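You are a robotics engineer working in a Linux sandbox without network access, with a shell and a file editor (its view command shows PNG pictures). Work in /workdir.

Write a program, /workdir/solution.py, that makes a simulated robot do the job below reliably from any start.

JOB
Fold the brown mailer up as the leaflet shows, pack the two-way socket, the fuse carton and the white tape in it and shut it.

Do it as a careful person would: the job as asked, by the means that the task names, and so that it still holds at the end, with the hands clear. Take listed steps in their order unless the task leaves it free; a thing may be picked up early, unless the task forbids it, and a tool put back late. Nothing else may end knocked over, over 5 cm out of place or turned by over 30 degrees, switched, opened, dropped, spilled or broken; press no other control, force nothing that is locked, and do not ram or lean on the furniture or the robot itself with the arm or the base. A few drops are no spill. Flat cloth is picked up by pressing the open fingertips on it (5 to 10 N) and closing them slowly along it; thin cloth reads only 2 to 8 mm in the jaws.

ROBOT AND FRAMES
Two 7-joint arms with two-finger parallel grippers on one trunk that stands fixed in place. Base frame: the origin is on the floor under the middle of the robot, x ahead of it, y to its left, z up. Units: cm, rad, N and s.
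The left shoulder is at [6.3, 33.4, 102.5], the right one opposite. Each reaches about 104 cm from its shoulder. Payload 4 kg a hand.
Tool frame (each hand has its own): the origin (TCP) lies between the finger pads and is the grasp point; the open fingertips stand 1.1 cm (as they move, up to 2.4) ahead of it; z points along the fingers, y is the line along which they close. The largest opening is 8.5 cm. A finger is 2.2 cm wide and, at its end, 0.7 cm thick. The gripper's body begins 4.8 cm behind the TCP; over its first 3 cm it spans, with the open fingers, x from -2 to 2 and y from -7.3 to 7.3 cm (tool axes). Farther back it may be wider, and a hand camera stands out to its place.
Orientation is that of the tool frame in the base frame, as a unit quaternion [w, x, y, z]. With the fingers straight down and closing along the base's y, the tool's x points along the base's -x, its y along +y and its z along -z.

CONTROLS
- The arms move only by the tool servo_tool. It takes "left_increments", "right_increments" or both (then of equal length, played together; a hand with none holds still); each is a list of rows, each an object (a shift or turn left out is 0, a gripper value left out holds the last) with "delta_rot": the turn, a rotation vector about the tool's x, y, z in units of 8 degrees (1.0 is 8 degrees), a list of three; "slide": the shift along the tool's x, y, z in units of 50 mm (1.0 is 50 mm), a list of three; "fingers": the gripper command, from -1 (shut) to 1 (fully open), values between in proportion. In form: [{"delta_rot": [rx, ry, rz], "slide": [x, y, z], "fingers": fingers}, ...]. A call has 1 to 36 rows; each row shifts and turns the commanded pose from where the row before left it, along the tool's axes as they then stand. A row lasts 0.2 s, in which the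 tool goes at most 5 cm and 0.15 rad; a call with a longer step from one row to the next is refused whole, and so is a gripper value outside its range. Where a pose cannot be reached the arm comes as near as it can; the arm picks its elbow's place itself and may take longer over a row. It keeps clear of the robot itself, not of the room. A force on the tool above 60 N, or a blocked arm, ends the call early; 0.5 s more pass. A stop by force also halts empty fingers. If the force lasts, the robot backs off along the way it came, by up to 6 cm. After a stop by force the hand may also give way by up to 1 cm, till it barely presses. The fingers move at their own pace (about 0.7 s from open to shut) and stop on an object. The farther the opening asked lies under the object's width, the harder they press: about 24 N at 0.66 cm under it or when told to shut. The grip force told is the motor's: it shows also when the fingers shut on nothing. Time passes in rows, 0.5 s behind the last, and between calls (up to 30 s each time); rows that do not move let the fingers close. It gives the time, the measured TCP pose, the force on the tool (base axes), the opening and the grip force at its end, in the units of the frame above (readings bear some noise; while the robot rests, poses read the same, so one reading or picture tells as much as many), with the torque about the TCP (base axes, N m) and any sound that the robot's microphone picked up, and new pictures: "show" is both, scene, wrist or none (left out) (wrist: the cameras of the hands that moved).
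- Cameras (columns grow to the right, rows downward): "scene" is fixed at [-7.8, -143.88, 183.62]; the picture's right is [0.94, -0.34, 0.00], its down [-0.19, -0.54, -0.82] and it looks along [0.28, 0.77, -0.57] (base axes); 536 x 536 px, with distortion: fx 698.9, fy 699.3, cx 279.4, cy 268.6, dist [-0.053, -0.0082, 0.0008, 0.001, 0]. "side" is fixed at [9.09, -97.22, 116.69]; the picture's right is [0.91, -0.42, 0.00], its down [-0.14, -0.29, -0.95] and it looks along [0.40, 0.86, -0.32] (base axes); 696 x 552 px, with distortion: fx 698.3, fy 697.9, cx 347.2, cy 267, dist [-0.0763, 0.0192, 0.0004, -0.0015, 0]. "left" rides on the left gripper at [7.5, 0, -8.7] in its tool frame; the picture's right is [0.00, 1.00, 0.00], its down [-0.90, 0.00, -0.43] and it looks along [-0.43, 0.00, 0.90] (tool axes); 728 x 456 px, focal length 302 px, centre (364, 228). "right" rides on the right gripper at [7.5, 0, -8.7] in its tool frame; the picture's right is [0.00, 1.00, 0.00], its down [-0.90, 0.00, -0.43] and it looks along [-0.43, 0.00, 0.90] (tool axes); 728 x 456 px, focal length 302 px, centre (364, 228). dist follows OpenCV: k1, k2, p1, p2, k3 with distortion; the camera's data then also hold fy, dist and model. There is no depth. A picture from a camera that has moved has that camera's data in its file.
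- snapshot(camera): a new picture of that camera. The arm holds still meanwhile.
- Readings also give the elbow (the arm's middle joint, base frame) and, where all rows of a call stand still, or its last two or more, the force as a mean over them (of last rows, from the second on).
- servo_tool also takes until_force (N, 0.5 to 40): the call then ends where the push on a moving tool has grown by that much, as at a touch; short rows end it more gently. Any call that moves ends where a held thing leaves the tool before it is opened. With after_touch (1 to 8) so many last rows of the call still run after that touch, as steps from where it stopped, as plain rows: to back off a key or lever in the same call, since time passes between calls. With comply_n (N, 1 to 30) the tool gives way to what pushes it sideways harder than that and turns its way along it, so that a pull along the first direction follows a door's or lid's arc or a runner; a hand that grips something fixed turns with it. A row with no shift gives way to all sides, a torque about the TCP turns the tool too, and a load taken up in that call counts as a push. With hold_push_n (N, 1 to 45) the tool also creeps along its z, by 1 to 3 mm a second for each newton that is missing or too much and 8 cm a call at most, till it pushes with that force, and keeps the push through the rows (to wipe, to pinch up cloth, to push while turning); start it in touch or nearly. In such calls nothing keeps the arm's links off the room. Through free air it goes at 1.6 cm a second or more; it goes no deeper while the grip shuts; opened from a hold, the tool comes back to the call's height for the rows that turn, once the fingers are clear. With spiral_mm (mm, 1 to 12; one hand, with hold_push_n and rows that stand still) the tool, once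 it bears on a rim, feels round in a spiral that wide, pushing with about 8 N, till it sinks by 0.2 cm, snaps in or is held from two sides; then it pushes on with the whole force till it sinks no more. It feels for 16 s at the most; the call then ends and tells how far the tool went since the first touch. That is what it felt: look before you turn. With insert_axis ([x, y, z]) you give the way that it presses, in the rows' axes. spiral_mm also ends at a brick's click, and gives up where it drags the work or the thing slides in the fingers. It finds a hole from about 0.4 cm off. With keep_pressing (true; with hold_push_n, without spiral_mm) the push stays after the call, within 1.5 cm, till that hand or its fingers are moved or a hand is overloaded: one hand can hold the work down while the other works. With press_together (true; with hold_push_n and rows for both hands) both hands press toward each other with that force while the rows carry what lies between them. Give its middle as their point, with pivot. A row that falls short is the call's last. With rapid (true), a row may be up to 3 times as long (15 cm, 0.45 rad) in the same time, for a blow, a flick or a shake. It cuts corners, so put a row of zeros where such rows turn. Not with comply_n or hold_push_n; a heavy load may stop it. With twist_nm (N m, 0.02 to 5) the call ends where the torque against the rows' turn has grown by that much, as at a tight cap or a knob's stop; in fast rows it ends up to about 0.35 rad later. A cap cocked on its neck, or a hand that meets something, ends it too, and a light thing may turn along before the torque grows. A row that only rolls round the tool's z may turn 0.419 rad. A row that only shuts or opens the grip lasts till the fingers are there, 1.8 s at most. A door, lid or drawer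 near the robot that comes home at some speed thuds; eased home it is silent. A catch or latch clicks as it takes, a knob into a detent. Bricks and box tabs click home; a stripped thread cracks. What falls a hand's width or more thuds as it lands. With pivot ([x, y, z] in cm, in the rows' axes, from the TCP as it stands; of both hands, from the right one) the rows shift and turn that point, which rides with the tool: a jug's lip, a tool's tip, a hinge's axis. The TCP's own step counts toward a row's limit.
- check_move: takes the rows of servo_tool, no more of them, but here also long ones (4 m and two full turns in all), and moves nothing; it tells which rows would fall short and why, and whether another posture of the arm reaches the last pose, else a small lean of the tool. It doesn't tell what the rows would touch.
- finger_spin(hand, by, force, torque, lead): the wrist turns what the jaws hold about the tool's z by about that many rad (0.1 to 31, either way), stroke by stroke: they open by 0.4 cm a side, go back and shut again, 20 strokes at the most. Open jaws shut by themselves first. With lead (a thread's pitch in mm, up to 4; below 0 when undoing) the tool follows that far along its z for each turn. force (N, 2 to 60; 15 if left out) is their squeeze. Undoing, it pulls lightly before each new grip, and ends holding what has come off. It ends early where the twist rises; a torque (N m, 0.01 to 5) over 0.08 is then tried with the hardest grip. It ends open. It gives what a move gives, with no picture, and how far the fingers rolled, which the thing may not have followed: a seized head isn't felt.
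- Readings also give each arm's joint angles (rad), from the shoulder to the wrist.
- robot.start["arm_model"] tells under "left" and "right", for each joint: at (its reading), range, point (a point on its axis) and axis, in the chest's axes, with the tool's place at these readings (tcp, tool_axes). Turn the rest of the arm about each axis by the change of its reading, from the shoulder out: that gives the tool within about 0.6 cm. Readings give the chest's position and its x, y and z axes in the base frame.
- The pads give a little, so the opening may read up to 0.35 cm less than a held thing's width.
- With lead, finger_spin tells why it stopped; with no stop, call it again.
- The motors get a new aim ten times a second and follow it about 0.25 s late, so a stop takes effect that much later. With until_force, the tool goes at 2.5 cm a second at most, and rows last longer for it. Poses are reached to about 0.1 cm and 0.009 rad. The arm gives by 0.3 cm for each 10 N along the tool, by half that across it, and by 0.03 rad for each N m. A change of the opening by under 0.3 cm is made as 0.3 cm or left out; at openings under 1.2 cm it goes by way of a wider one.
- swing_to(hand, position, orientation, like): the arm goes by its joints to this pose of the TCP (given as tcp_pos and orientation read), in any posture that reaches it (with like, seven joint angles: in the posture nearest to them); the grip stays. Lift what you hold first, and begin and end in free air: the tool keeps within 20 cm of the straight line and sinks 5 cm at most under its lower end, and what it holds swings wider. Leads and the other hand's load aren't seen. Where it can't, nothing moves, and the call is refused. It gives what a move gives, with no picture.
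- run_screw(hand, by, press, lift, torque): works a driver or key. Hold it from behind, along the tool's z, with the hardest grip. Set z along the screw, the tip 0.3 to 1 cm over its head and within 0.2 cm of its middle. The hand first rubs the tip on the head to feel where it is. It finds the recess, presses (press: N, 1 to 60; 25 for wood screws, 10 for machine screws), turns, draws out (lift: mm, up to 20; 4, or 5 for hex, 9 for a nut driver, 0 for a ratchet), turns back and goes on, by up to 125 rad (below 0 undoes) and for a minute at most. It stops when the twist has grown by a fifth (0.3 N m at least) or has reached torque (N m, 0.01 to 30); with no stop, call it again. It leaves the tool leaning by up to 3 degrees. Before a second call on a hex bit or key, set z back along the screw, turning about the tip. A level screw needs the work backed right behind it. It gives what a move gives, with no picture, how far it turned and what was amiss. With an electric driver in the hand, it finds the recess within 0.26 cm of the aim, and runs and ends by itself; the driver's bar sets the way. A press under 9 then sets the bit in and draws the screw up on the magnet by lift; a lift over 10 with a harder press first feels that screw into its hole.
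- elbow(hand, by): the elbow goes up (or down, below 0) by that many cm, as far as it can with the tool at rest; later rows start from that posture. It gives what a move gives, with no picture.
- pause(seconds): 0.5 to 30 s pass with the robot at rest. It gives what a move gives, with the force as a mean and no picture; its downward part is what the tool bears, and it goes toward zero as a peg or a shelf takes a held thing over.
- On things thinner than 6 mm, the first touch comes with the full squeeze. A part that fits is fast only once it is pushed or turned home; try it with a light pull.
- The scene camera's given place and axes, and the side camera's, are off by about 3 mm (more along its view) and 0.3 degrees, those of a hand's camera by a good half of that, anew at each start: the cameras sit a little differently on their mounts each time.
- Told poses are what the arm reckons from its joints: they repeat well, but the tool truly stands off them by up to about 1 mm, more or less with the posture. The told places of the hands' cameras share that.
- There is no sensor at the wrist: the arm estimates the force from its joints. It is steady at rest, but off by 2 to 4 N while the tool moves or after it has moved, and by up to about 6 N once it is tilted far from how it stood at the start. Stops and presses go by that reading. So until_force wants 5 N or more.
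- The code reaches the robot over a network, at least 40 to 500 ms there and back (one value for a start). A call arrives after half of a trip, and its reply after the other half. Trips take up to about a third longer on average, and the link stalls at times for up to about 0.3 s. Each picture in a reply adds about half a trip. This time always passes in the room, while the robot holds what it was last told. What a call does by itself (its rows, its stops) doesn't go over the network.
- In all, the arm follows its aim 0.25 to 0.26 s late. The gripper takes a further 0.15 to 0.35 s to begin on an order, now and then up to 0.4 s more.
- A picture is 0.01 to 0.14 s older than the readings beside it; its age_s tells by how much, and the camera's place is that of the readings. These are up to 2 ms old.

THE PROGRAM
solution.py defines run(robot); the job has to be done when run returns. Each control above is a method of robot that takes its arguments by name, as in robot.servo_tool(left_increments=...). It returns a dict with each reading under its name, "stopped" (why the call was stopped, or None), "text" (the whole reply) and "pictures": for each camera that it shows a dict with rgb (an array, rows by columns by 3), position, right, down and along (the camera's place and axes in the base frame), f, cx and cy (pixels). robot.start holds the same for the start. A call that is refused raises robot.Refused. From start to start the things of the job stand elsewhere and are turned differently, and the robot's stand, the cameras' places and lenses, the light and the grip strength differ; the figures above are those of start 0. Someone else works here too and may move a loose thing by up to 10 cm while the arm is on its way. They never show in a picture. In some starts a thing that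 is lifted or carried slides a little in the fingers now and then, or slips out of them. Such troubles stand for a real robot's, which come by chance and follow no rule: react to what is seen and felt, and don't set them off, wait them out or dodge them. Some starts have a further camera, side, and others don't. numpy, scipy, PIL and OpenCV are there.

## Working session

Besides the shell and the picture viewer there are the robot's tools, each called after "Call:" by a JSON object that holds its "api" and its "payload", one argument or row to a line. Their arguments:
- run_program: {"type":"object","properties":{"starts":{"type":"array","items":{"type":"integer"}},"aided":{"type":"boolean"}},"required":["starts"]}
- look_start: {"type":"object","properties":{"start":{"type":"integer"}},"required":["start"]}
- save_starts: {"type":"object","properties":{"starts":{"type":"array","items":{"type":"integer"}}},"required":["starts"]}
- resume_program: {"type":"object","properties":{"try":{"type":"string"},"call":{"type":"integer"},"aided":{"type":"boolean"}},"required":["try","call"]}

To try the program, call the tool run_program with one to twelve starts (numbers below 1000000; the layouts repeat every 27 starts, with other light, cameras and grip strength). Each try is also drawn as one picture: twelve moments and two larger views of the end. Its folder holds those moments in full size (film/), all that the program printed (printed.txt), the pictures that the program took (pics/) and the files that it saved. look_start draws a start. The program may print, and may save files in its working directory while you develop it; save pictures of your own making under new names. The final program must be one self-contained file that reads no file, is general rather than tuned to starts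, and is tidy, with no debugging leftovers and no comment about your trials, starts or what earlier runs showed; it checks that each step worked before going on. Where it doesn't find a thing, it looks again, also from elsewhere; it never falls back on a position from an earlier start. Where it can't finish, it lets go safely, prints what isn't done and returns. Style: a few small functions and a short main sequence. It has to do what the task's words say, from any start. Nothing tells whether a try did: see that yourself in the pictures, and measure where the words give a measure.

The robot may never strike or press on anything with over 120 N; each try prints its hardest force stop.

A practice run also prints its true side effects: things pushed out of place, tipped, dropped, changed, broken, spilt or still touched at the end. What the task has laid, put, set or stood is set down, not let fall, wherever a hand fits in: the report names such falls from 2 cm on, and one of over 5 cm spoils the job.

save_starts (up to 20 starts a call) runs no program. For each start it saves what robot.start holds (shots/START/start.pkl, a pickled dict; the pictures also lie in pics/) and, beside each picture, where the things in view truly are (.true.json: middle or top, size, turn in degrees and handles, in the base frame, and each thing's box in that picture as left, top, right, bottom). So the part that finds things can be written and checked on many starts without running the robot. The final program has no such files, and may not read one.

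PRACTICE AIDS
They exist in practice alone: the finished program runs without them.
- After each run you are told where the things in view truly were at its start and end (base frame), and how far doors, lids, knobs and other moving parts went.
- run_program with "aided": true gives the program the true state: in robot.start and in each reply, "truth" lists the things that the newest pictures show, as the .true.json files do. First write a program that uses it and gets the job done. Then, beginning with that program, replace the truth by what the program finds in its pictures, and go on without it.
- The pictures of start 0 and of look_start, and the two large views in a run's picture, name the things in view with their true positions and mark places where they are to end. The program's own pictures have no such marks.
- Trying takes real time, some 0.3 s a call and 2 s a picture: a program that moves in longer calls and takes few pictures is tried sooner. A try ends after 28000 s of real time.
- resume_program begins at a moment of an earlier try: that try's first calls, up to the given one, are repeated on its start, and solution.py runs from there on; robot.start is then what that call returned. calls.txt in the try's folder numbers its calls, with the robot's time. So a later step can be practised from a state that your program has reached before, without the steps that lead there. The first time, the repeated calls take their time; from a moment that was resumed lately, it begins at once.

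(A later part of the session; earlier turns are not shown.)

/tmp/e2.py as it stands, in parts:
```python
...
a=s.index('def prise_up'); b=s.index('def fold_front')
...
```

```bash
cd /workdir; cat dev/ends.py; python3 dev/ends.py 092; grep -c . runs/092_*/printed.txt; grep -h Trouble runs/092_*/printed.txt
```

```text
import sys,glob,cv2,numpy as np,re
ims=[]
for d in sorted(glob.glob(f'/workdir/runs/{sys.argv[1]}_start*'),key=lambda d:int(d.split('start')[-1])):
    row=[]
    for h in('left','right'):
        f=sorted(glob.glob(d+f'/pics/*_{h}.png'),key=lambda f:int(f.split('/')[-1].split('_')[0]))[-1]
        row.append(cv2.imread(f)[40:290,234:494])
    im=np.hstack(row).copy(); cv2.putText(im,d.split('start')[-1],(3,18),0,.6,(0,255,255),2); ims.append(im)
    t=open(d+'/printed.txt').read().strip().splitlines(); c=open(d+'/calls.txt').read().strip().splitlines()
    print(d.split('/')[-1],c[-1],'|',' / '.join(l[:110] for l in t))
while len(ims)%3: ims.append(0*ims[0])
cv2.imwrite('/tmp/e.png',np.vstack([np.hstack(ims[i:i+3]) for i in range(0,len(ims),3)]))
092_start174 529 1448.8 s swing_to | The mailer is folded, packed and shut.
092_start175 557 1388.1 s swing_to | The mailer is folded, packed and shut.
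092_start176 530 1354.2 s swing_to | The mailer is folded, packed and shut.
092_start177 559 1651.7 s swing_to | The mailer is folded, packed and shut.
092_start178 528 1530.0 s swing_to | The mailer is folded, packed and shut.
092_start179 577 1641.3 s swing_to | The mailer is folded, packed and shut.
092_start180 529 1628.4 s swing_to | The mailer is folded, packed and shut.
092_start181 595 1537.6 s swing_to | The mailer is folded, packed and shut.
092_start182 557 1523.5 s swing_to | The mailer is folded, packed and shut.
092_start183 550 1484.2 s swing_to | The mailer is folded, packed and shut.
092_start184 529 1349.8 s swing_to | The mailer is folded, packed and shut.
092_start185 553 1540.9 s swing_to | The mailer is folded, packed and shut.
runs/092_start174/printed.txt:1
runs/092_start175/printed.txt:1
runs/092_start176/printed.txt:1
runs/092_start177/printed.txt:1
runs/092_start178/printed.txt:1
runs/092_start179/printed.txt:1
runs/092_start180/printed.txt:1
runs/092_start181/printed.txt:1
runs/092_start182/printed.txt:1
runs/092_start183/printed.txt:1
runs/092_start184/printed.txt:1
runs/092_start185/printed.txt:1
```

View /tmp/e.png

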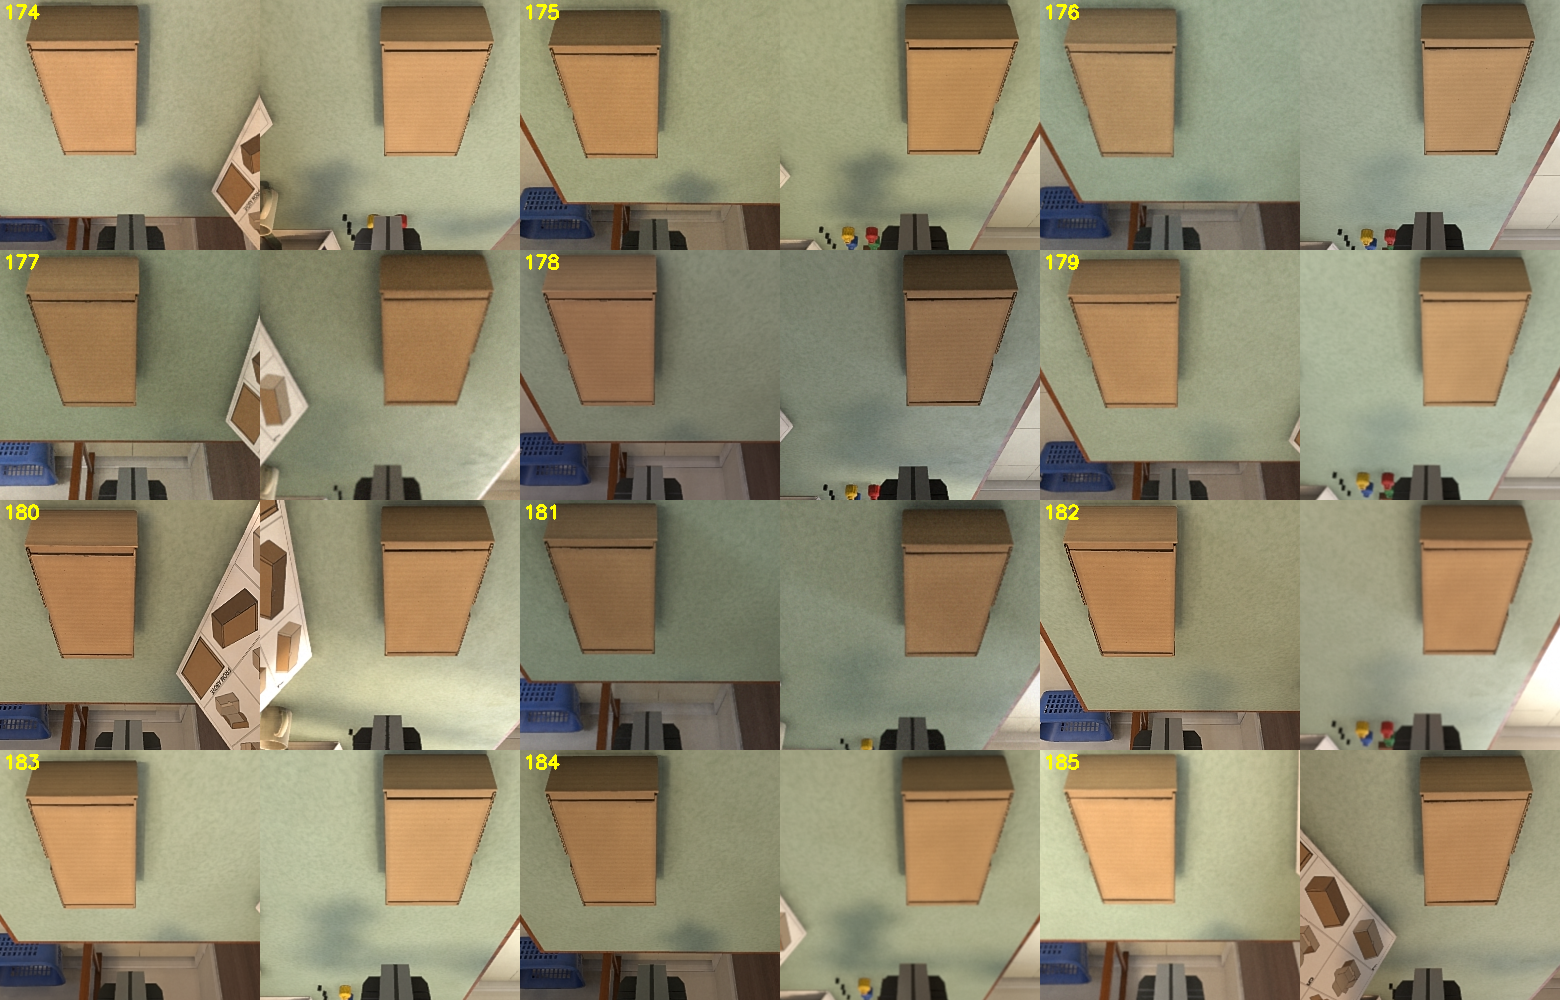

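Call:
{"api": "run_program", "payload": {
  "starts": [186,187,188,189,190,191,192,193,194,195,196,197]
}}

```text
start 186: the program ran to its end; ended at 1513 s after 569 calls; force stops 0; side effects: none; picture: runs/093_start186/film.png
truly, at the start (base frame, cm): brown mailer middle [52.9, -4.5, 72.2], turned -47.0 degrees; two-way socket middle [69.8, -31.8, 73.0], turned 53.0 degrees; brown mailer inside top [53.2, -4.3, 72.3], turned -47.0 degrees; fuse carton middle [49.4, -30.5, 72.9], turned 111.0 degrees; white tape middle [56.7, 24.9, 72.9], turned -97.0 degrees; brown mailer left back ear middle [51.0, 10.1, 72.2], turned to -0.0 degrees (shut 90.0, open 0.0); brown mailer left lid wing middle [58.0, 15.5, 72.2], turned to -0.0 degrees (shut 90.0, open 0.0); brown mailer right front ear middle [54.9, -19.2, 72.2], turned to -0.0 degrees (shut 90.0, open 0.0); brown mailer left wall top middle [41.6, 7.4, 72.2], turned to -0.0 degrees (shut 90.0, open 0.0); brown mailer left outer wall middle [44.0, 4.9, 72.2], turned to 0.0 degrees (shut 90.0, open 0.0); brown mailer left inner wall middle [39.2, 9.9, 72.2], turned to -0.0 degrees (shut 90.0, open 0.0); brown mailer lid middle [65.6, 7.5, 72.2], turned to -0.0 degrees (shut 90.0, open 0.0); brown mailer back wall middle [59.3, 1.5, 72.2], turned to 0.0 degrees (shut 90.0, open 0.0); brown mailer tuck flap middle [71.6, 13.2, 72.1], turned to 0.0 degrees (shut 90.0, open 0.0); brown mailer right inner wall middle [66.7, -19.0, 72.2], turned to -0.0 degrees (shut 90.0, open 0.0); brown mailer right wall top middle [64.3, -16.5, 72.2], turned to -0.0 degrees (shut 90.0, open 0.0)
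truly, at the end (base frame, cm): brown mailer middle [53.0, -0.2, 72.1], turned -90.0 degrees; two-way socket middle [53.7, -6.3, 73.3], turned 0.0 degrees; brown mailer inside top [53.4, -0.2, 72.3], turned -90.0 degrees; fuse carton middle [53.7, 5.5, 73.2], turned 1.0 degrees; white tape middle [53.6, -0.3, 73.2], turned 81.0 degrees; red plug shell middle [64.8, 57.9, 74.2], turned -90.0 degrees
truly, parts that move: brown mailer left back ear turns from 90 (shut) to 0 (open) degrees: -0 at the start, -42.3 to 146.1 on the way, 89.5 at the end; brown mailer left lid wing turns from 90 (shut) to 0 (open) degrees: -0 at the start, -21.4 to 156.2 on the way, 89 at the end; brown mailer right front ear turns from 90 (shut) to 0 (open) degrees: -0 at the start, -43.7 to 148.3 on the way, 89.5 at the end; brown mailer left wall top turns from 90 (shut) to 0 (open) degrees: -0 at the start, -0.2 to 90.9 on the way, 87.6 at the end; brown mailer left outer wall turns from 90 (shut) to 0 (open) degrees: 0 at the start, -0.1 to 90.6 on the way, 89.6 at the end; brown mailer left inner wall turns from 90 (shut) to 0 (open) degrees: -0 at the start, -0 to 140.1 on the way, 91.8 at the end; brown mailer lid turns from 90 (shut) to 0 (open) degrees: -0 at the start, -28.5 to 89.9 on the way, 89.9 at the end; brown mailer back wall turns from 90 (shut) to 0 (open) degrees: 0 at the start, 0 to 151.6 on the way, 91.1 at the end
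Trouble: an item slipped out of the fingers
The mailer is folded, packed and shut.

start 187: the program ran to its end; ended at 1461 s after 550 calls; force stops 0; side effects: none; picture: runs/093_start187/film.png
truly, at the start (base frame, cm): brown mailer middle [37.2, 3.7, 72.1], turned -62.0 degrees; two-way socket middle [65.1, -32.5, 73.0], turned 41.0 degrees; brown mailer inside top [37.6, 3.9, 72.3], turned -62.0 degrees; fuse carton middle [62.4, -18.5, 72.9], turned 82.0 degrees; white tape middle [58.3, 31.0, 72.9], turned 99.0 degrees; brown mailer left lid wing middle [47.5, 21.7, 72.1], turned to 0.0 degrees (shut 90.0, open 0.0); brown mailer left back ear middle [39.2, 18.4, 72.1], turned to 0.0 degrees (shut 90.0, open 0.0); brown mailer lid middle [52.6, 11.9, 72.1], turned to -0.0 degrees (shut 90.0, open 0.0); brown mailer right inner wall middle [46.6, -13.9, 72.1], turned to 0.0 degrees (shut 90.0, open 0.0); brown mailer tuck flap middle [59.9, 15.8, 72.1], turned to -0.0 degrees (shut 90.0, open 0.0); brown mailer right wall top middle [45.0, -10.8, 72.1], turned to 0.0 degrees (shut 90.0, open 0.0); brown mailer back wall middle [45.0, 7.9, 72.1], turned to -0.0 degrees (shut 90.0, open 0.0); brown mailer right outer wall middle [43.3, -7.7, 72.1], turned to -0.0 degrees (shut 90.0, open 0.0); brown mailer right back ear middle [50.5, -2.8, 72.1], turned to 0.0 degrees (shut 90.0, open 0.0); brown mailer left outer wall middle [31.1, 15.2, 72.1], turned to -0.0 degrees (shut 90.0, open 0.0); brown mailer left wall top middle [29.5, 18.3, 72.1], turned to 0.0 degrees (shut 90.0, open 0.0)
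truly, at the end (base frame, cm): brown mailer middle [53.1, -0.5, 72.1], turned -90.0 degrees; two-way socket middle [53.3, -6.3, 73.3], turned -1.0 degrees; brown mailer inside top [53.5, -0.5, 72.3], turned -90.0 degrees; fuse carton middle [53.3, 5.1, 73.2], turned 0.0 degrees; white tape middle [53.7, -0.4, 73.2], turned -84.0 degrees; red plug shell middle [59.9, 57.9, 74.2], turned -90.0 degrees; green plug shell middle [59.9, 65.1, 74.2], turned -50.0 degrees
truly, parts that move: brown mailer left lid wing turns from 90 (shut) to 0 (open) degrees: 0 at the start, -20.4 to 156.2 on the way, 93.1 at the end; brown mailer left back ear turns from 90 (shut) to 0 (open) degrees: 0 at the start, -42.1 to 144.9 on the way, 89.5 at the end; brown mailer lid turns from 90 (shut) to 0 (open) degrees: -0 at the start, -28.1 to 88.7 on the way, 88.7 at the end; brown mailer right inner wall turns from 90 (shut) to 0 (open) degrees: 0 at the start, 0 to 138.8 on the way, 87.5 at the end; brown mailer tuck flap turns from 90 (shut) to 0 (open) degrees: -0 at the start, -0.2 to 119.9 on the way, 90.9 at the end; brown mailer right wall top turns from 90 (shut) to 0 (open) degrees: 0 at the start, -0.6 to 93.9 on the way, 91.9 at the end; brown mailer back wall turns from 90 (shut) to 0 (open) degrees: -0 at the start, -0 to 151.5 on the way, 91.1 at the end; brown mailer right outer wall turns from 90 (shut) to 0 (open) degrees: -0 at the start, -0 to 90.5 on the way, 89.6 at the end
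The mailer is folded, packed and shut.

start 188: the program ran to its end; ended at 1366 s after 529 calls; force stops 0; side effects: none; picture: runs/093_start188/film.png
truly, at the start (base frame, cm): brown mailer middle [38.5, -7.9, 72.1], turned -83.0 degrees; two-way socket middle [51.6, -28.4, 73.0], turned -84.0 degrees; brown mailer inside top [38.9, -7.8, 72.3], turned -83.0 degrees; fuse carton middle [59.6, -33.5, 72.9], turned 129.0 degrees; white tape middle [63.9, 10.7, 72.9], turned -151.0 degrees; brown mailer right inner wall middle [40.8, -27.7, 72.1], turned to 0.0 degrees (shut 90.0, open 0.0); brown mailer right wall top middle [40.4, -24.3, 72.1], turned to 0.0 degrees (shut 90.0, open 0.0); brown mailer right back ear middle [48.5, -18.8, 72.1], turned to 0.0 degrees (shut 90.0, open 0.0); brown mailer right outer wall middle [40.0, -20.8, 72.1], turned to -0.0 degrees (shut 90.0, open 0.0); brown mailer right lid wing middle [57.2, -16.8, 72.1], turned to 0.0 degrees (shut 90.0, open 0.0); brown mailer left lid wing middle [54.6, 5.1, 72.1], turned to 0.0 degrees (shut 90.0, open 0.0); brown mailer left back ear middle [45.8, 5.0, 72.1], turned to 0.0 degrees (shut 90.0, open 0.0); brown mailer lid middle [55.9, -5.9, 72.1], turned to -0.0 degrees (shut 90.0, open 0.0); brown mailer back wall middle [47.3, -6.9, 72.1], turned to -0.0 degrees (shut 90.0, open 0.0); brown mailer tuck flap middle [64.1, -4.9, 72.1], turned to -0.0 degrees (shut 90.0, open 0.0); brown mailer right front ear middle [31.3, -20.8, 72.1], turned to -0.0 degrees (shut 90.0, open 0.0)
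truly, at the end (base frame, cm): brown mailer middle [53.0, -0.9, 72.1], turned -90.0 degrees; two-way socket middle [53.4, -6.8, 73.3], turned -180.0 degrees; brown mailer inside top [53.4, -0.9, 72.3], turned -90.0 degrees; fuse carton middle [53.5, 4.8, 73.2], turned -179.0 degrees; white tape middle [53.5, -0.9, 73.2], turned 36.0 degrees; red plug shell middle [59.9, 47.9, 74.2], turned -90.0 degrees; green plug shell middle [59.8, 55.2, 74.2], turned -50.0 degrees; yellow plug shell middle [67.1, 47.9, 74.2], turned -70.0 degrees; blue plug shell middle [67.1, 55.2, 74.2], turned -30.0 degrees
truly, parts that move: brown mailer right inner wall turns from 90 (shut) to 0 (open) degrees: 0 at the start, 0 to 139.3 on the way, 88.3 at the end; brown mailer right wall top turns from 90 (shut) to 0 (open) degrees: 0 at the start, -0.6 to 93.2 on the way, 91.1 at the end; brown mailer right back ear turns from 90 (shut) to 0 (open) degrees: 0 at the start, -46.8 to 141.8 on the way, 89.5 at the end; brown mailer right outer wall turns from 90 (shut) to 0 (open) degrees: -0 at the start, -0 to 90.5 on the way, 89.6 at the end; brown mailer right lid wing turns from 90 (shut) to 0 (open) degrees: 0 at the start, 0 to 157.4 on the way, 91.5 at the end; brown mailer left lid wing turns from 90 (shut) to 0 (open) degrees: 0 at the start, -21.1 to 156 on the way, 93 at the end; brown mailer left back ear turns from 90 (shut) to 0 (open) degrees: 0 at the start, -46.8 to 146.2 on the way, 89.5 at the end; brown mailer lid turns from 90 (shut) to 0 (open) degrees: -0 at the start, -29.7 to 89.4 on the way, 89.4 at the end
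The mailer is folded, packed and shut.

start 189: the program ran to its end; ended at 1426 s after 529 calls; force stops 0; side effects: none; picture: runs/093_start189/film.png
truly, at the start (base frame, cm): brown mailer middle [31.0, -16.2, 72.1], turned -93.0 degrees; two-way socket middle [53.8, -25.4, 73.3], turned -116.0 degrees; brown mailer inside top [31.4, -16.2, 72.3], turned -93.0 degrees; fuse carton middle [64.7, -31.6, 72.9], turned 77.0 degrees; white tape middle [44.8, 14.1, 72.9], turned -154.0 degrees; brown mailer left back ear middle [40.4, -4.7, 72.2], turned to 0.0 degrees (shut 90.0, open 0.0); brown mailer left lid wing middle [49.1, -6.2, 72.1], turned to 0.0 degrees (shut 90.0, open 0.0); brown mailer left inner wall middle [32.2, 3.7, 72.2], turned to -0.0 degrees (shut 90.0, open 0.0); brown mailer left wall top middle [32.0, 0.3, 72.2], turned to -0.0 degrees (shut 90.0, open 0.0); brown mailer left outer wall middle [31.8, -3.2, 72.2], turned to -0.0 degrees (shut 90.0, open 0.0); brown mailer right lid wing middle [47.9, -28.2, 72.1], turned to 0.0 degrees (shut 90.0, open 0.0); brown mailer lid middle [48.5, -17.2, 72.1], turned to -0.0 degrees (shut 90.0, open 0.0); brown mailer back wall middle [39.8, -16.7, 72.1], turned to -0.0 degrees (shut 90.0, open 0.0); brown mailer right back ear middle [39.0, -28.6, 72.1], turned to 0.0 degrees (shut 90.0, open 0.0); brown mailer left front ear middle [23.1, -3.7, 72.2], turned to -0.0 degrees (shut 90.0, open 0.0); brown mailer tuck flap middle [56.7, -17.6, 72.1], turned to 0.0 degrees (shut 90.0, open 0.0)
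truly, at the end (base frame, cm): brown mailer middle [53.0, 0.5, 72.1], turned -90.0 degrees; two-way socket middle [53.4, -5.4, 73.3], turned 0.0 degrees; brown mailer inside top [53.4, 0.5, 72.3], turned -90.0 degrees; fuse carton middle [53.1, 6.5, 73.2], turned 1.0 degrees; white tape middle [53.8, 0.5, 73.2], turned 33.0 degrees; red plug shell middle [54.8, 52.9, 74.2], turned -90.0 degrees; green plug shell middle [54.8, 60.2, 74.2], turned -50.0 degrees; yellow plug shell middle [62.1, 52.9, 74.2], turned -70.0 degrees; blue plug shell middle [62.1, 60.2, 74.2], turned -30.0 degrees
truly, parts that move: brown mailer left back ear turns from 90 (shut) to 0 (open) degrees: 0 at the start, -41.7 to 144 on the way, 89.5 at the end; brown mailer left lid wing turns from 90 (shut) to 0 (open) degrees: 0 at the start, -20.1 to 157.1 on the way, 93.7 at the end; brown mailer left inner wall turns from 90 (shut) to 0 (open) degrees: -0 at the start, -0 to 130.5 on the way, 88.4 at the end; brown mailer left wall top turns from 90 (shut) to 0 (open) degrees: -0 at the start, -0 to 94.1 on the way, 91 at the end; brown mailer left outer wall turns from 90 (shut) to 0 (open) degrees: -0 at the start, -0 to 90.5 on the way, 89.6 at the end; brown mailer right lid wing turns from 90 (shut) to 0 (open) degrees: 0 at the start, 0 to 156.4 on the way, 93.2 at the end; brown mailer lid turns from 90 (shut) to 0 (open) degrees: -0 at the start, -27.7 to 89.2 on the way, 89.2 at the end; brown mailer back wall turns from 90 (shut) to 0 (open) degrees: -0 at the start, -0 to 151.5 on the way, 91.1 at the end
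The mailer is folded, packed and shut.

start 190: the program ran to its end; ended at 1429 s after 535 calls; force stops 0; side effects: none; picture: runs/093_start190/film.png
truly, at the start (base frame, cm): brown mailer middle [47.3, 12.1, 72.2], turned -94.0 degrees; two-way socket middle [40.6, -16.3, 73.0], turned 0.0 degrees; brown mailer inside top [47.7, 12.0, 72.3], turned -94.0 degrees; fuse carton middle [57.7, -16.8, 72.9], turned 133.0 degrees; white tape middle [58.2, 37.5, 72.9], turned 35.0 degrees; brown mailer left inner wall middle [48.5, 31.9, 72.2], turned to -0.0 degrees (shut 90.0, open 0.0); brown mailer left wall top middle [48.3, 28.5, 72.2], turned to -0.0 degrees (shut 90.0, open 0.0); brown mailer right inner wall middle [46.1, -7.8, 72.2], turned to -0.0 degrees (shut 90.0, open 0.0); brown mailer left outer wall middle [48.1, 25.0, 72.2], turned to 0.0 degrees (shut 90.0, open 0.0); brown mailer right wall top middle [46.3, -4.4, 72.2], turned to -0.0 degrees (shut 90.0, open 0.0); brown mailer left back ear middle [56.7, 23.5, 72.2], turned to -0.0 degrees (shut 90.0, open 0.0); brown mailer right back ear middle [55.2, -0.5, 72.2], turned to -0.0 degrees (shut 90.0, open 0.0); brown mailer right outer wall middle [46.5, -0.9, 72.2], turned to 0.0 degrees (shut 90.0, open 0.0); brown mailer left front ear middle [39.4, 24.6, 72.2], turned to -0.0 degrees (shut 90.0, open 0.0); brown mailer right lid wing middle [64.1, 0.0, 72.2], turned to -0.0 degrees (shut 90.0, open 0.0); brown mailer left lid wing middle [65.4, 22.0, 72.2], turned to -0.0 degrees (shut 90.0, open 0.0)
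truly, at the end (base frame, cm): brown mailer middle [53.0, -0.1, 72.1], turned -90.0 degrees; two-way socket middle [53.7, -6.1, 73.3], turned 180.0 degrees; brown mailer inside top [53.4, -0.1, 72.3], turned -90.0 degrees; fuse carton middle [53.6, 5.5, 73.2], turned 1.0 degrees; white tape middle [53.6, -0.2, 73.2], turned -148.0 degrees
truly, parts that move: brown mailer left inner wall turns from 90 (shut) to 0 (open) degrees: -0 at the start, -0 to 135.8 on the way, 89.4 at the end; brown mailer left wall top turns from 90 (shut) to 0 (open) degrees: -0 at the start, -0 to 92.9 on the way, 89.9 at the end; brown mailer right inner wall turns from 90 (shut) to 0 (open) degrees: -0 at the start, -0 to 139.1 on the way, 87.2 at the end; brown mailer left outer wall turns from 90 (shut) to 0 (open) degrees: 0 at the start, 0 to 90.5 on the way, 89.6 at the end; brown mailer right wall top turns from 90 (shut) to 0 (open) degrees: -0 at the start, -0.6 to 94 on the way, 92.1 at the end; brown mailer left back ear turns from 90 (shut) to 0 (open) degrees: -0 at the start, -39.1 to 143.4 on the way, 89.5 at the end; brown mailer right back ear turns from 90 (shut) to 0 (open) degrees: -0 at the start, -39.1 to 142.9 on the way, 89.5 at the end; brown mailer right outer wall turns from 90 (shut) to 0 (open) degrees: 0 at the start, 0 to 90.5 on the way, 89.6 at the end
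The mailer is folded, packed and shut.

start 191: the program ran to its end; ended at 1436 s after 515 calls; force stops 0; side effects: none; picture: runs/093_start191/film.png
truly, at the start (base frame, cm): brown mailer middle [42.0, -11.4, 72.1], turned -106.0 degrees; two-way socket middle [38.9, -41.6, 73.0], turned 117.0 degrees; brown mailer inside top [42.4, -11.6, 72.3], turned -106.0 degrees; fuse carton middle [53.1, -37.4, 72.9], turned -174.0 degrees; white tape middle [59.7, 2.7, 72.9], turned -115.0 degrees; brown mailer left wall top middle [46.6, 4.4, 72.1], turned to 0.0 degrees (shut 90.0, open 0.0); brown mailer left outer wall middle [45.6, 1.0, 72.1], turned to -0.0 degrees (shut 90.0, open 0.0); brown mailer left inner wall middle [47.5, 7.7, 72.1], turned to 0.0 degrees (shut 90.0, open 0.0); brown mailer left front ear middle [37.0, 2.5, 72.1], turned to -0.0 degrees (shut 90.0, open 0.0); brown mailer left back ear middle [53.7, -2.3, 72.1], turned to 0.0 degrees (shut 90.0, open 0.0); brown mailer front wall middle [33.6, -9.0, 72.1], turned to 0.0 degrees (shut 90.0, open 0.0); brown mailer back wall middle [50.5, -13.9, 72.1], turned to -0.0 degrees (shut 90.0, open 0.0); brown mailer left lid wing middle [61.9, -5.7, 72.1], turned to 0.0 degrees (shut 90.0, open 0.0); brown mailer right lid wing middle [55.8, -26.9, 72.1], turned to 0.0 degrees (shut 90.0, open 0.0); brown mailer right back ear middle [47.0, -25.4, 72.1], turned to 0.0 degrees (shut 90.0, open 0.0); brown mailer lid middle [58.8, -16.3, 72.1], turned to -0.0 degrees (shut 90.0, open 0.0)
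truly, at the end (base frame, cm): brown mailer middle [53.2, 0.0, 72.1], turned -90.0 degrees; two-way socket middle [53.5, -5.7, 73.3], turned 0.0 degrees; brown mailer inside top [53.6, 0.1, 72.3], turned -90.0 degrees; fuse carton middle [53.6, 5.7, 73.2], turned 1.0 degrees; white tape middle [53.9, 0.1, 73.2], turned 73.0 degrees; red plug shell middle [59.9, 47.9, 74.2], turned -90.0 degrees; green plug shell middle [59.8, 55.2, 74.2], turned -50.0 degrees; yellow plug shell middle [67.1, 47.9, 74.2], turned -70.0 degrees
truly, parts that move: brown mailer left wall top turns from 90 (shut) to 0 (open) degrees: 0 at the start, 0 to 94 on the way, 90.9 at the end; brown mailer left outer wall turns from 90 (shut) to 0 (open) degrees: -0 at the start, -0 to 90.5 on the way, 89.6 at the end; brown mailer left inner wall turns from 90 (shut) to 0 (open) degrees: 0 at the start, 0 to 133 on the way, 88.4 at the end; brown mailer left front ear turns from 90 (shut) to 0 (open) degrees: -0 at the start, -42.3 to 147.8 on the way, 89.5 at the end; brown mailer left back ear turns from 90 (shut) to 0 (open) degrees: 0 at the start, -45.5 to 143.7 on the way, 89.5 at the end; brown mailer front wall turns from 90 (shut) to 0 (open) degrees: 0 at the start, 0 to 150.4 on the way, 89.2 at the end; brown mailer back wall turns from 90 (shut) to 0 (open) degrees: -0 at the start, -0 to 152.4 on the way, 91.1 at the end; brown mailer left lid wing turns from 90 (shut) to 0 (open) degrees: 0 at the start, -20.6 to 157.4 on the way, 93.9 at the end
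The mailer is folded, packed and shut.

start 192: the program ran to its end; ended at 1686 s after 580 calls; force stops 0; side effects: none; picture: runs/093_start192/film.png
truly, at the start (base frame, cm): brown mailer middle [35.0, 2.4, 72.1], turned -129.0 degrees; two-way socket middle [58.2, -20.3, 73.0], turned 62.0 degrees; brown mailer inside top [35.3, 2.2, 72.3], turned -129.0 degrees; fuse carton middle [49.1, -17.7, 73.2], turned 134.0 degrees; white tape middle [54.9, 27.8, 72.9], turned -141.0 degrees; brown mailer left inner wall middle [47.5, 17.9, 72.2], turned to -0.0 degrees (shut 90.0, open 0.0); brown mailer left wall top middle [45.4, 15.3, 72.2], turned to -0.0 degrees (shut 90.0, open 0.0); brown mailer right lid wing middle [41.6, -17.1, 72.1], turned to 0.0 degrees (shut 90.0, open 0.0); brown mailer tuck flap middle [55.0, -13.8, 72.1], turned to 0.0 degrees (shut 90.0, open 0.0); brown mailer left outer wall middle [43.2, 12.5, 72.2], turned to -0.0 degrees (shut 90.0, open 0.0); brown mailer left front ear middle [35.8, 17.2, 72.2], turned to -0.0 degrees (shut 90.0, open 0.0); brown mailer left back ear middle [49.3, 6.3, 72.2], turned to 0.0 degrees (shut 90.0, open 0.0); brown mailer lid middle [48.5, -8.5, 72.1], turned to -0.0 degrees (shut 90.0, open 0.0); brown mailer right back ear middle [34.2, -12.3, 72.1], turned to 0.0 degrees (shut 90.0, open 0.0); brown mailer left lid wing middle [55.5, 0.0, 72.1], turned to 0.0 degrees (shut 90.0, open 0.0); brown mailer back wall middle [41.8, -3.1, 72.1], turned to -0.0 degrees (shut 90.0, open 0.0)
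truly, at the end (base frame, cm): brown mailer middle [52.9, 0.0, 72.1], turned -90.0 degrees; two-way socket middle [53.3, -5.9, 73.3], turned 0.0 degrees; brown mailer inside top [53.3, 0.0, 72.3], turned -90.0 degrees; fuse carton middle [53.5, 5.7, 73.2], turned -179.0 degrees; white tape middle [53.3, 0.0, 73.2], turned 36.0 degrees
truly, parts that move: brown mailer left inner wall turns from 90 (shut) to 0 (open) degrees: -0 at the start, -0 to 140 on the way, 88.5 at the end; brown mailer left wall top turns from 90 (shut) to 0 (open) degrees: -0 at the start, -0 to 94 on the way, 90.8 at the end; brown mailer right lid wing turns from 90 (shut) to 0 (open) degrees: 0 at the start, 0 to 156.3 on the way, 92.2 at the end; brown mailer tuck flap turns from 90 (shut) to 0 (open) degrees: 0 at the start, -0.1 to 131.5 on the way, 90.3 at the end; brown mailer left outer wall turns from 90 (shut) to 0 (open) degrees: -0 at the start, -0 to 90.5 on the way, 89.6 at the end; brown mailer left front ear turns from 90 (shut) to 0 (open) degrees: -0 at the start, -45.9 to 149.9 on the way, 89.5 at the end; brown mailer left back ear turns from 90 (shut) to 0 (open) degrees: 0 at the start, -46.5 to 143.5 on the way, 89.5 at the end; brown mailer lid turns from 90 (shut) to 0 (open) degrees: -0 at the start, -29.9 to 89.5 on the way, 89.3 at the end
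Trouble: a fold is not as it should be
The mailer is folded, packed and shut.

start 193: the program ran to its end; ended at 105 s after 63 calls; force stops 0; side effects: none; picture: runs/093_start193/film.png
truly, at the start (base frame, cm): brown mailer middle [53.9, -11.9, 72.1], turned -102.0 degrees; two-way socket middle [47.8, -39.9, 73.0], turned 170.0 degrees; brown mailer inside top [54.3, -12.0, 72.3], turned -102.0 degrees; fuse carton middle [62.6, -35.1, 72.9], turned -49.0 degrees; white tape middle [63.3, 23.0, 72.9], turned 0.0 degrees; brown mailer left front ear middle [48.0, 1.7, 72.1], turned to -0.0 degrees (shut 90.0, open 0.0); brown mailer left outer wall middle [56.7, 0.8, 72.1], turned to -0.0 degrees (shut 90.0, open 0.0); brown mailer left wall top middle [57.4, 4.2, 72.1], turned to 0.0 degrees (shut 90.0, open 0.0); brown mailer left inner wall middle [58.2, 7.6, 72.1], turned to 0.0 degrees (shut 90.0, open 0.0); brown mailer front wall middle [45.3, -10.0, 72.1], turned to 0.0 degrees (shut 90.0, open 0.0); brown mailer right inner wall middle [49.7, -31.3, 72.1], turned to 0.0 degrees (shut 90.0, open 0.0); brown mailer left back ear middle [64.9, -2.0, 72.1], turned to 0.0 degrees (shut 90.0, open 0.0); brown mailer right wall top middle [50.4, -28.0, 72.1], turned to 0.0 degrees (shut 90.0, open 0.0); brown mailer right back ear middle [59.8, -25.5, 72.1], turned to 0.0 degrees (shut 90.0, open 0.0); brown mailer right lid wing middle [68.6, -26.4, 72.1], turned to 0.0 degrees (shut 90.0, open 0.0); brown mailer back wall middle [62.5, -13.8, 72.1], turned to -0.0 degrees (shut 90.0, open 0.0)
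truly, at the end (base frame, cm): brown mailer middle [53.9, -11.9, 72.1], turned -102.0 degrees; two-way socket middle [47.8, -39.9, 73.0], turned 170.0 degrees; brown mailer inside top [54.3, -12.0, 72.3], turned -102.0 degrees; fuse carton middle [62.6, -35.1, 72.9], turned -49.0 degrees; white tape middle [52.8, 29.5, 72.9], turned 0.0 degrees
truly, parts that move: brown mailer left front ear turns from 90 (shut) to 0 (open) degrees: -0 at the start, -0 to -0 on the way, -0 at the end; brown mailer left outer wall turns from 90 (shut) to 0 (open) degrees: -0 at the start, -0 to -0 on the way, -0 at the end; brown mailer left wall top turns from 90 (shut) to 0 (open) degrees: 0 at the start, 0 to 0 on the way, 0 at the end; brown mailer left inner wall turns from 90 (shut) to 0 (open) degrees: 0 at the start, 0 to 0 on the way, 0 at the end; brown mailer front wall turns from 90 (shut) to 0 (open) degrees: 0 at the start, 0 to 0 on the way, 0 at the end; brown mailer right inner wall turns from 90 (shut) to 0 (open) degrees: 0 at the start, 0 to 0 on the way, 0 at the end; brown mailer left back ear turns from 90 (shut) to 0 (open) degrees: 0 at the start, 0 to 0 on the way, 0 at the end; brown mailer right wall top turns from 90 (shut) to 0 (open) degrees: 0 at the start, 0 to 0 on the way, 0 at the end
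Stopped: the flat mailer is not in sight. Not done: lay the blank out, fold the front wall, fold the back wall, fold the right ears, fold the left ears, square the walls up, fold the right wall, fold the left wall, place the box, pack the two-way socket, pack the fuse carton, pack the white tape, fold the tuck flap, fold the right wing, fold the left wing, shut the lid, draw the hands back.

start 194: the program ran to its end; ended at 1402 s after 530 calls; force stops 0; side effects: none; picture: runs/093_start194/film.png
truly, at the start (base frame, cm): brown mailer middle [55.4, 5.7, 72.2], turned -87.0 degrees; two-way socket middle [54.5, -24.9, 73.0], turned -81.0 degrees; brown mailer inside top [55.8, 5.7, 72.3], turned -87.0 degrees; fuse carton middle [73.1, -14.2, 72.9], turned 124.0 degrees; white tape middle [65.0, 42.0, 72.9], turned 17.0 degrees; brown mailer left inner wall middle [54.3, 25.6, 72.2], turned to -0.0 degrees (shut 90.0, open 0.0); brown mailer left wall top middle [54.5, 22.2, 72.2], turned to -0.0 degrees (shut 90.0, open 0.0); brown mailer right inner wall middle [56.4, -14.2, 72.2], turned to -0.0 degrees (shut 90.0, open 0.0); brown mailer left outer wall middle [54.7, 18.7, 72.2], turned to 0.0 degrees (shut 90.0, open 0.0); brown mailer right wall top middle [56.2, -10.7, 72.2], turned to -0.0 degrees (shut 90.0, open 0.0); brown mailer right outer wall middle [56.0, -7.3, 72.2], turned to 0.0 degrees (shut 90.0, open 0.0); brown mailer right front ear middle [47.3, -6.7, 72.2], turned to -0.0 degrees (shut 90.0, open 0.0); brown mailer left front ear middle [46.1, 17.2, 72.2], turned to -0.0 degrees (shut 90.0, open 0.0); brown mailer left back ear middle [63.4, 18.1, 72.2], turned to -0.0 degrees (shut 90.0, open 0.0);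 brown mailer right back ear middle [64.6, -5.8, 72.2], turned to -0.0 degrees (shut 90.0, open 0.0); brown mailer left lid wing middle [72.2, 17.6, 72.2], turned to -0.0 degrees (shut 90.0, open 0.0)
truly, at the end (base frame, cm): brown mailer middle [52.9, 0.0, 72.1], turned -90.0 degrees; two-way socket middle [53.1, -6.0, 73.3], turned 179.0 degrees; brown mailer inside top [53.3, 0.0, 72.3], turned -90.0 degrees; fuse carton middle [53.0, 5.6, 73.2], turned 1.0 degrees; white tape middle [53.3, -0.1, 73.2], turned -171.0 degrees
truly, parts that move: brown mailer left inner wall turns from 90 (shut) to 0 (open) degrees: -0 at the start, -0 to 134.1 on the way, 91.7 at the end; brown mailer left wall top turns from 90 (shut) to 0 (open) degrees: -0 at the start, -0 to 90.6 on the way, 87.7 at the end; brown mailer right inner wall turns from 90 (shut) to 0 (open) degrees: -0 at the start, -0 to 139.3 on the way, 87.2 at the end; brown mailer left outer wall turns from 90 (shut) to 0 (open) degrees: 0 at the start, 0 to 90.5 on the way, 89.6 at the end; brown mailer right wall top turns from 90 (shut) to 0 (open) degrees: -0 at the start, -0.7 to 94.2 on the way, 92.2 at the end; brown mailer right outer wall turns from 90 (shut) to 0 (open) degrees: 0 at the start, 0 to 90.6 on the way, 89.6 at the end; brown mailer right front ear turns from 90 (shut) to 0 (open) degrees: -0 at the start, -46.3 to 151.5 on the way, 89.5 at the end; brown mailer left front ear turns from 90 (shut) to 0 (open) degrees: -0 at the start, -46.3 to 146.3 on the way, 89.5 at the end
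The mailer is folded, packed and shut.

start 195: the program ran to its end; ended at 1507 s after 555 calls; force stops 0; side effects: none; picture: runs/093_start195/film.png
truly, at the start (base frame, cm): brown mailer middle [38.7, -1.7, 72.2], turned -69.0 degrees; two-way socket middle [34.8, -26.1, 73.0], turned -86.0 degrees; brown mailer inside top [39.0, -1.5, 72.3], turned -69.0 degrees; fuse carton middle [62.4, -22.6, 72.9], turned -154.0 degrees; white tape middle [51.2, 37.6, 72.9], turned 49.0 degrees; brown mailer right inner wall middle [45.7, -20.3, 72.2], turned to -0.0 degrees (shut 90.0, open 0.0); brown mailer right wall top middle [44.5, -17.1, 72.2], turned to -0.0 degrees (shut 90.0, open 0.0); brown mailer right outer wall middle [43.3, -13.8, 72.2], turned to 0.0 degrees (shut 90.0, open 0.0); brown mailer left lid wing middle [51.1, 14.9, 72.2], turned to -0.0 degrees (shut 90.0, open 0.0); brown mailer right back ear middle [51.0, -9.8, 72.2], turned to -0.0 degrees (shut 90.0, open 0.0); brown mailer left back ear middle [42.5, 12.6, 72.2], turned to -0.0 degrees (shut 90.0, open 0.0); brown mailer right front ear middle [34.8, -16.0, 72.2], turned to -0.0 degrees (shut 90.0, open 0.0); brown mailer right lid wing middle [58.9, -5.8, 72.2], turned to -0.0 degrees (shut 90.0, open 0.0); brown mailer left inner wall middle [31.6, 17.0, 72.2], turned to -0.0 degrees (shut 90.0, open 0.0); brown mailer lid middle [55.0, 4.5, 72.2], turned to -0.0 degrees (shut 90.0, open 0.0); brown mailer left wall top middle [32.8, 13.8, 72.2], turned to -0.0 degrees (shut 90.0, open 0.0)
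truly, at the end (base frame, cm): brown mailer middle [53.0, -0.4, 72.1], turned -90.0 degrees; two-way socket middle [53.4, -6.3, 73.3], turned 180.0 degrees; brown mailer inside top [53.4, -0.4, 72.3], turned -90.0 degrees; fuse carton middle [53.7, 5.2, 73.2], turned -179.0 degrees; white tape middle [53.5, -0.4, 73.2], turned -136.0 degrees; red plug shell middle [54.9, 57.9, 74.2], turned -90.0 degrees; green plug shell middle [54.9, 65.1, 74.2], turned -50.0 degrees; yellow plug shell middle [62.1, 57.9, 74.2], turned -70.0 degrees; blue plug shell middle [62.1, 65.1, 74.2], turned -30.0 degrees
truly, parts that move: brown mailer right inner wall turns from 90 (shut) to 0 (open) degrees: -0 at the start, -0 to 139.9 on the way, 87.4 at the end; brown mailer right wall top turns from 90 (shut) to 0 (open) degrees: -0 at the start, -0.7 to 93.9 on the way, 92 at the end; brown mailer right outer wall turns from 90 (shut) to 0 (open) degrees: 0 at the start, -0.1 to 90.5 on the way, 89.6 at the end; brown mailer left lid wing turns from 90 (shut) to 0 (open) degrees: -0 at the start, -20.1 to 157.9 on the way, 94.3 at the end; brown mailer right back ear turns from 90 (shut) to 0 (open) degrees: -0 at the start, -44.9 to 146.4 on the way, 89.5 at the end; brown mailer left back ear turns from 90 (shut) to 0 (open) degrees: -0 at the start, -44.9 to 147.2 on the way, 89.5 at the end; brown mailer right front ear turns from 90 (shut) to 0 (open) degrees: -0 at the start, -34.9 to 148.2 on the way, 89.5 at the end; brown mailer right lid wing turns from 90 (shut) to 0 (open) degrees: -0 at the start, -0 to 157 on the way, 92.3 at the end
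Trouble: an item slipped out of the fingers
Trouble: an item slipped out of the fingers
The mailer is folded, packed and shut.

start 196: the program ran to its end; ended at 1413 s after 527 calls; force stops 0; side effects: none; picture: runs/093_start196/film.png
truly, at the start (base frame, cm): brown mailer middle [59.1, -5.0, 72.2], turned 116.0 degrees; two-way socket middle [70.2, -34.7, 73.0], turned -110.0 degrees; brown mailer inside top [58.7, -5.2, 72.3], turned 116.0 degrees; fuse carton middle [54.3, -35.9, 72.9], turned 37.0 degrees; white tape middle [70.0, 17.0, 72.9], turned 97.0 degrees; brown mailer right inner wall middle [50.4, 12.9, 72.2], turned to -0.0 degrees (shut 90.0, open 0.0); brown mailer right wall top middle [51.9, 9.8, 72.2], turned to -0.0 degrees (shut 90.0, open 0.0); brown mailer right outer wall middle [53.4, 6.7, 72.2], turned to 0.0 degrees (shut 90.0, open 0.0); brown mailer right front ear middle [61.6, 9.6, 72.2], turned to -0.0 degrees (shut 90.0, open 0.0); brown mailer right back ear middle [46.0, 2.0, 72.2], turned to -0.0 degrees (shut 90.0, open 0.0); brown mailer front wall middle [67.0, -1.2, 72.2], turned to -0.0 degrees (shut 90.0, open 0.0); brown mailer left lid wing middle [48.1, -22.6, 72.2], turned to -0.0 degrees (shut 90.0, open 0.0); brown mailer right lid wing middle [38.5, -2.7, 72.2], turned to -0.0 degrees (shut 90.0, open 0.0); brown mailer back wall middle [51.1, -8.9, 72.2], turned to 0.0 degrees (shut 90.0, open 0.0); brown mailer left back ear middle [56.5, -19.6, 72.2], turned to -0.0 degrees (shut 90.0, open 0.0); brown mailer lid middle [43.4, -12.6, 72.2], turned to -0.0 degrees (shut 90.0, open 0.0)
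truly, at the end (base frame, cm): brown mailer middle [53.0, -0.7, 72.1], turned -90.0 degrees; two-way socket middle [53.8, -6.7, 73.3], turned -180.0 degrees; brown mailer inside top [53.4, -0.7, 72.3], turned -90.0 degrees; fuse carton middle [53.5, 5.2, 73.2], turned -179.0 degrees; white tape middle [53.1, -0.7, 73.2], turned -87.0 degrees; red plug shell middle [64.9, 47.9, 74.2], turned -90.0 degrees; green plug shell middle [64.8, 55.2, 74.2], turned -50.0 degrees
truly, parts that move: brown mailer right inner wall turns from 90 (shut) to 0 (open) degrees: -0 at the start, -0 to 139.7 on the way, 87.7 at the end; brown mailer right wall top turns from 90 (shut) to 0 (open) degrees: -0 at the start, -0.6 to 93.8 on the way, 91.7 at the end; brown mailer right outer wall turns from 90 (shut) to 0 (open) degrees: 0 at the start, 0 to 90.5 on the way, 89.6 at the end; brown mailer right front ear turns from 90 (shut) to 0 (open) degrees: -0 at the start, -41.2 to 146 on the way, 89.5 at the end; brown mailer right back ear turns from 90 (shut) to 0 (open) degrees: -0 at the start, -47 to 142.9 on the way, 89.5 at the end; brown mailer front wall turns from 90 (shut) to 0 (open) degrees: -0 at the start, -0 to 150.1 on the way, 89.2 at the end; brown mailer left lid wing turns from 90 (shut) to 0 (open) degrees: -0 at the start, -20.7 to 155.9 on the way, 93 at the end; brown mailer right lid wing turns from 90 (shut) to 0 (open) degrees: -0 at the start, -0 to 156.4 on the way, 93.2 at the end
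The mailer is folded, packed and shut.

start 197: the program ran to its end; ended at 1490 s after 536 calls; force stops 0; side effects: none; picture: runs/093_start197/film.png
truly, at the start (base frame, cm): brown mailer middle [58.8, -12.2, 72.2], turned -42.0 degrees; two-way socket middle [47.7, -30.9, 73.0], turned -112.0 degrees; brown mailer inside top [59.1, -11.9, 72.3], turned -42.0 degrees; fuse carton middle [57.4, -33.6, 72.9], turned -178.0 degrees; white tape middle [61.6, 27.4, 72.9], turned -18.0 degrees; brown mailer left inner wall middle [44.1, 1.3, 72.2], turned to -0.0 degrees (shut 90.0, open 0.0); brown mailer left wall top middle [46.6, -1.0, 72.2], turned to -0.0 degrees (shut 90.0, open 0.0); brown mailer left outer wall middle [49.2, -3.4, 72.2], turned to 0.0 degrees (shut 90.0, open 0.0); brown mailer left back ear middle [55.8, 2.3, 72.2], turned to -0.0 degrees (shut 90.0, open 0.0); brown mailer left front ear middle [44.1, -10.5, 72.2], turned to -0.0 degrees (shut 90.0, open 0.0); brown mailer left lid wing middle [62.5, 8.2, 72.2], turned to -0.0 degrees (shut 90.0, open 0.0); brown mailer right front ear middle [61.8, -26.7, 72.2], turned to -0.0 degrees (shut 90.0, open 0.0); brown mailer back wall middle [64.8, -5.7, 72.2], turned to 0.0 degrees (shut 90.0, open 0.0); brown mailer front wall middle [52.9, -18.6, 72.2], turned to -0.0 degrees (shut 90.0, open 0.0); brown mailer lid middle [70.6, 0.7, 72.2], turned to -0.0 degrees (shut 90.0, open 0.0); brown mailer right outer wall middle [68.4, -20.9, 72.2], turned to 0.0 degrees (shut 90.0, open 0.0)
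truly, at the end (base frame, cm): brown mailer middle [53.1, -0.3, 72.1], turned -90.0 degrees; two-way socket middle [53.5, -6.1, 73.3], turned 0.0 degrees; brown mailer inside top [53.5, -0.2, 72.3], turned -90.0 degrees; fuse carton middle [53.4, 5.4, 73.2], turned 1.0 degrees; white tape middle [53.7, -0.2, 73.2], turned 169.0 degrees
truly, parts that move: brown mailer left inner wall turns from 90 (shut) to 0 (open) degrees: -0 at the start, -0 to 107.5 on the way, 87.1 at the end; brown mailer left wall top turns from 90 (shut) to 0 (open) degrees: -0 at the start, -0.2 to 99.1 on the way, 92.2 at the end; brown mailer left outer wall turns from 90 (shut) to 0 (open) degrees: 0 at the start, 0 to 90.4 on the way, 89.6 at the end; brown mailer left back ear turns from 90 (shut) to 0 (open) degrees: -0 at the start, -46.7 to 142.5 on the way, 89.5 at the end; brown mailer left front ear turns from 90 (shut) to 0 (open) degrees: -0 at the start, -51.3 to 149.8 on the way, 89.5 at the end; brown mailer left lid wing turns from 90 (shut) to 0 (open) degrees: -0 at the start, -21.1 to 159.3 on the way, 94.2 at the end; brown mailer right front ear turns from 90 (shut) to 0 (open) degrees: -0 at the start, -51.3 to 152.9 on the way, 89.5 at the end; brown mailer back wall turns from 90 (shut) to 0 (open) degrees: 0 at the start, 0 to 152.8 on the way, 91.1 at the end
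The mailer is folded, packed and shut.
```

```bash
cd /workdir; ls runs/093_start193/pics | grep png | tr '\n' ' '; echo; python3 - <<'E'
import cv2,glob,numpy as np
fs=sorted(glob.glob('runs/093_start193/pics/*.png'),key=lambda f:int(f.split('/')[-1].split('_')[0]))
fs=[f for f in fs if 'left' in f or 'right' in f]
sel=fs[:4]+fs[-12:-8] if len(fs)>16 else fs[:8]
ims=[]
for f in sel:
    im=cv2.resize(cv2.imread(f),None,fx=.5,fy=.5,interpolation=cv2.INTER_AREA); cv2.putText(im,f.split('/')[-1],(3,15),0,.5,(0,255,255),1); ims.append(im)
cv2.imwrite('/tmp/a.png',np.vstack([np.hstack(ims[:4]),np.hstack(ims[4:8])]))
E
cat dev/offline.py | head -40
```

```text
000_left.png 000_right.png 000_scene.png 000_side.png 007_right.png 008_left.png 010_right.png 011_left.png 018_right.png 019_left.png 021_right.png 022_left.png 030_left.png 045_right.png 046_left.png 048_right.png 049_left.png 056_right.png 057_left.png 059_right.png 060_left.png 066_right.png 068_left.png 070_right.png 071_left.png 
"""offline replay of a run: python3 dev/offline.py RUN SOL  -> /tmp/log_RUN.pkl with (n, where, told, measured, force)"""
import sys,pickle,glob,importlib.util,traceback,numpy as np,os
sys.path.insert(0,'/workdir/dev'); from data import replies
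os.chdir('/tmp')
sp=importlib.util.spec_from_file_location('S',sys.argv[2]); S=importlib.util.module_from_spec(sp); sp.loader.exec_module(S)
R=replies(sys.argv[1]); LOG=[]; A=[]
_i=S.Arms.__init__
def init(s,r): _i(s,r); A.append(s)
S.Arms.__init__=init
class Rb:
    class Refused(Exception): pass
    start=R[0]; n=0
    def __getattr__(s,name):
        def call(**k):
            s.n+=1
            if s.n>=len(R): raise SystemExit
            r=R[s.n]; S.note(r); S.Dbg.n=s.n
            if 'refused' in r: raise s.Refused()
            if name in('servo_tool','pause'):
                a=A[0]; old=a.reply; a.reply=r
                w='>'.join(f"{f.name}{f.lineno if i==0 else ''}" for i,f in enumerate([f for f in traceback.extract_stack() if f.filename==sys.argv[2] and f.name not in('run','dmove','move','go','both','call','g')]))
                LOG.append((s.n,w,{k:v.copy() for k,v in a.told.items()},{k:a.measured(k) for k in a.told},r,[h for h in S.HANDS if S.HANDS[h]+'_increments' in k])); a.reply=old
            return r
        return call
S.Dbg.mute=True
try: S._run(Rb())
except SystemExit: pass
for l in LOG: l[4].pop('pictures',None)
pickle.dump(LOG,open(f'/tmp/log_{sys.argv[1]}.pkl','wb'))
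```

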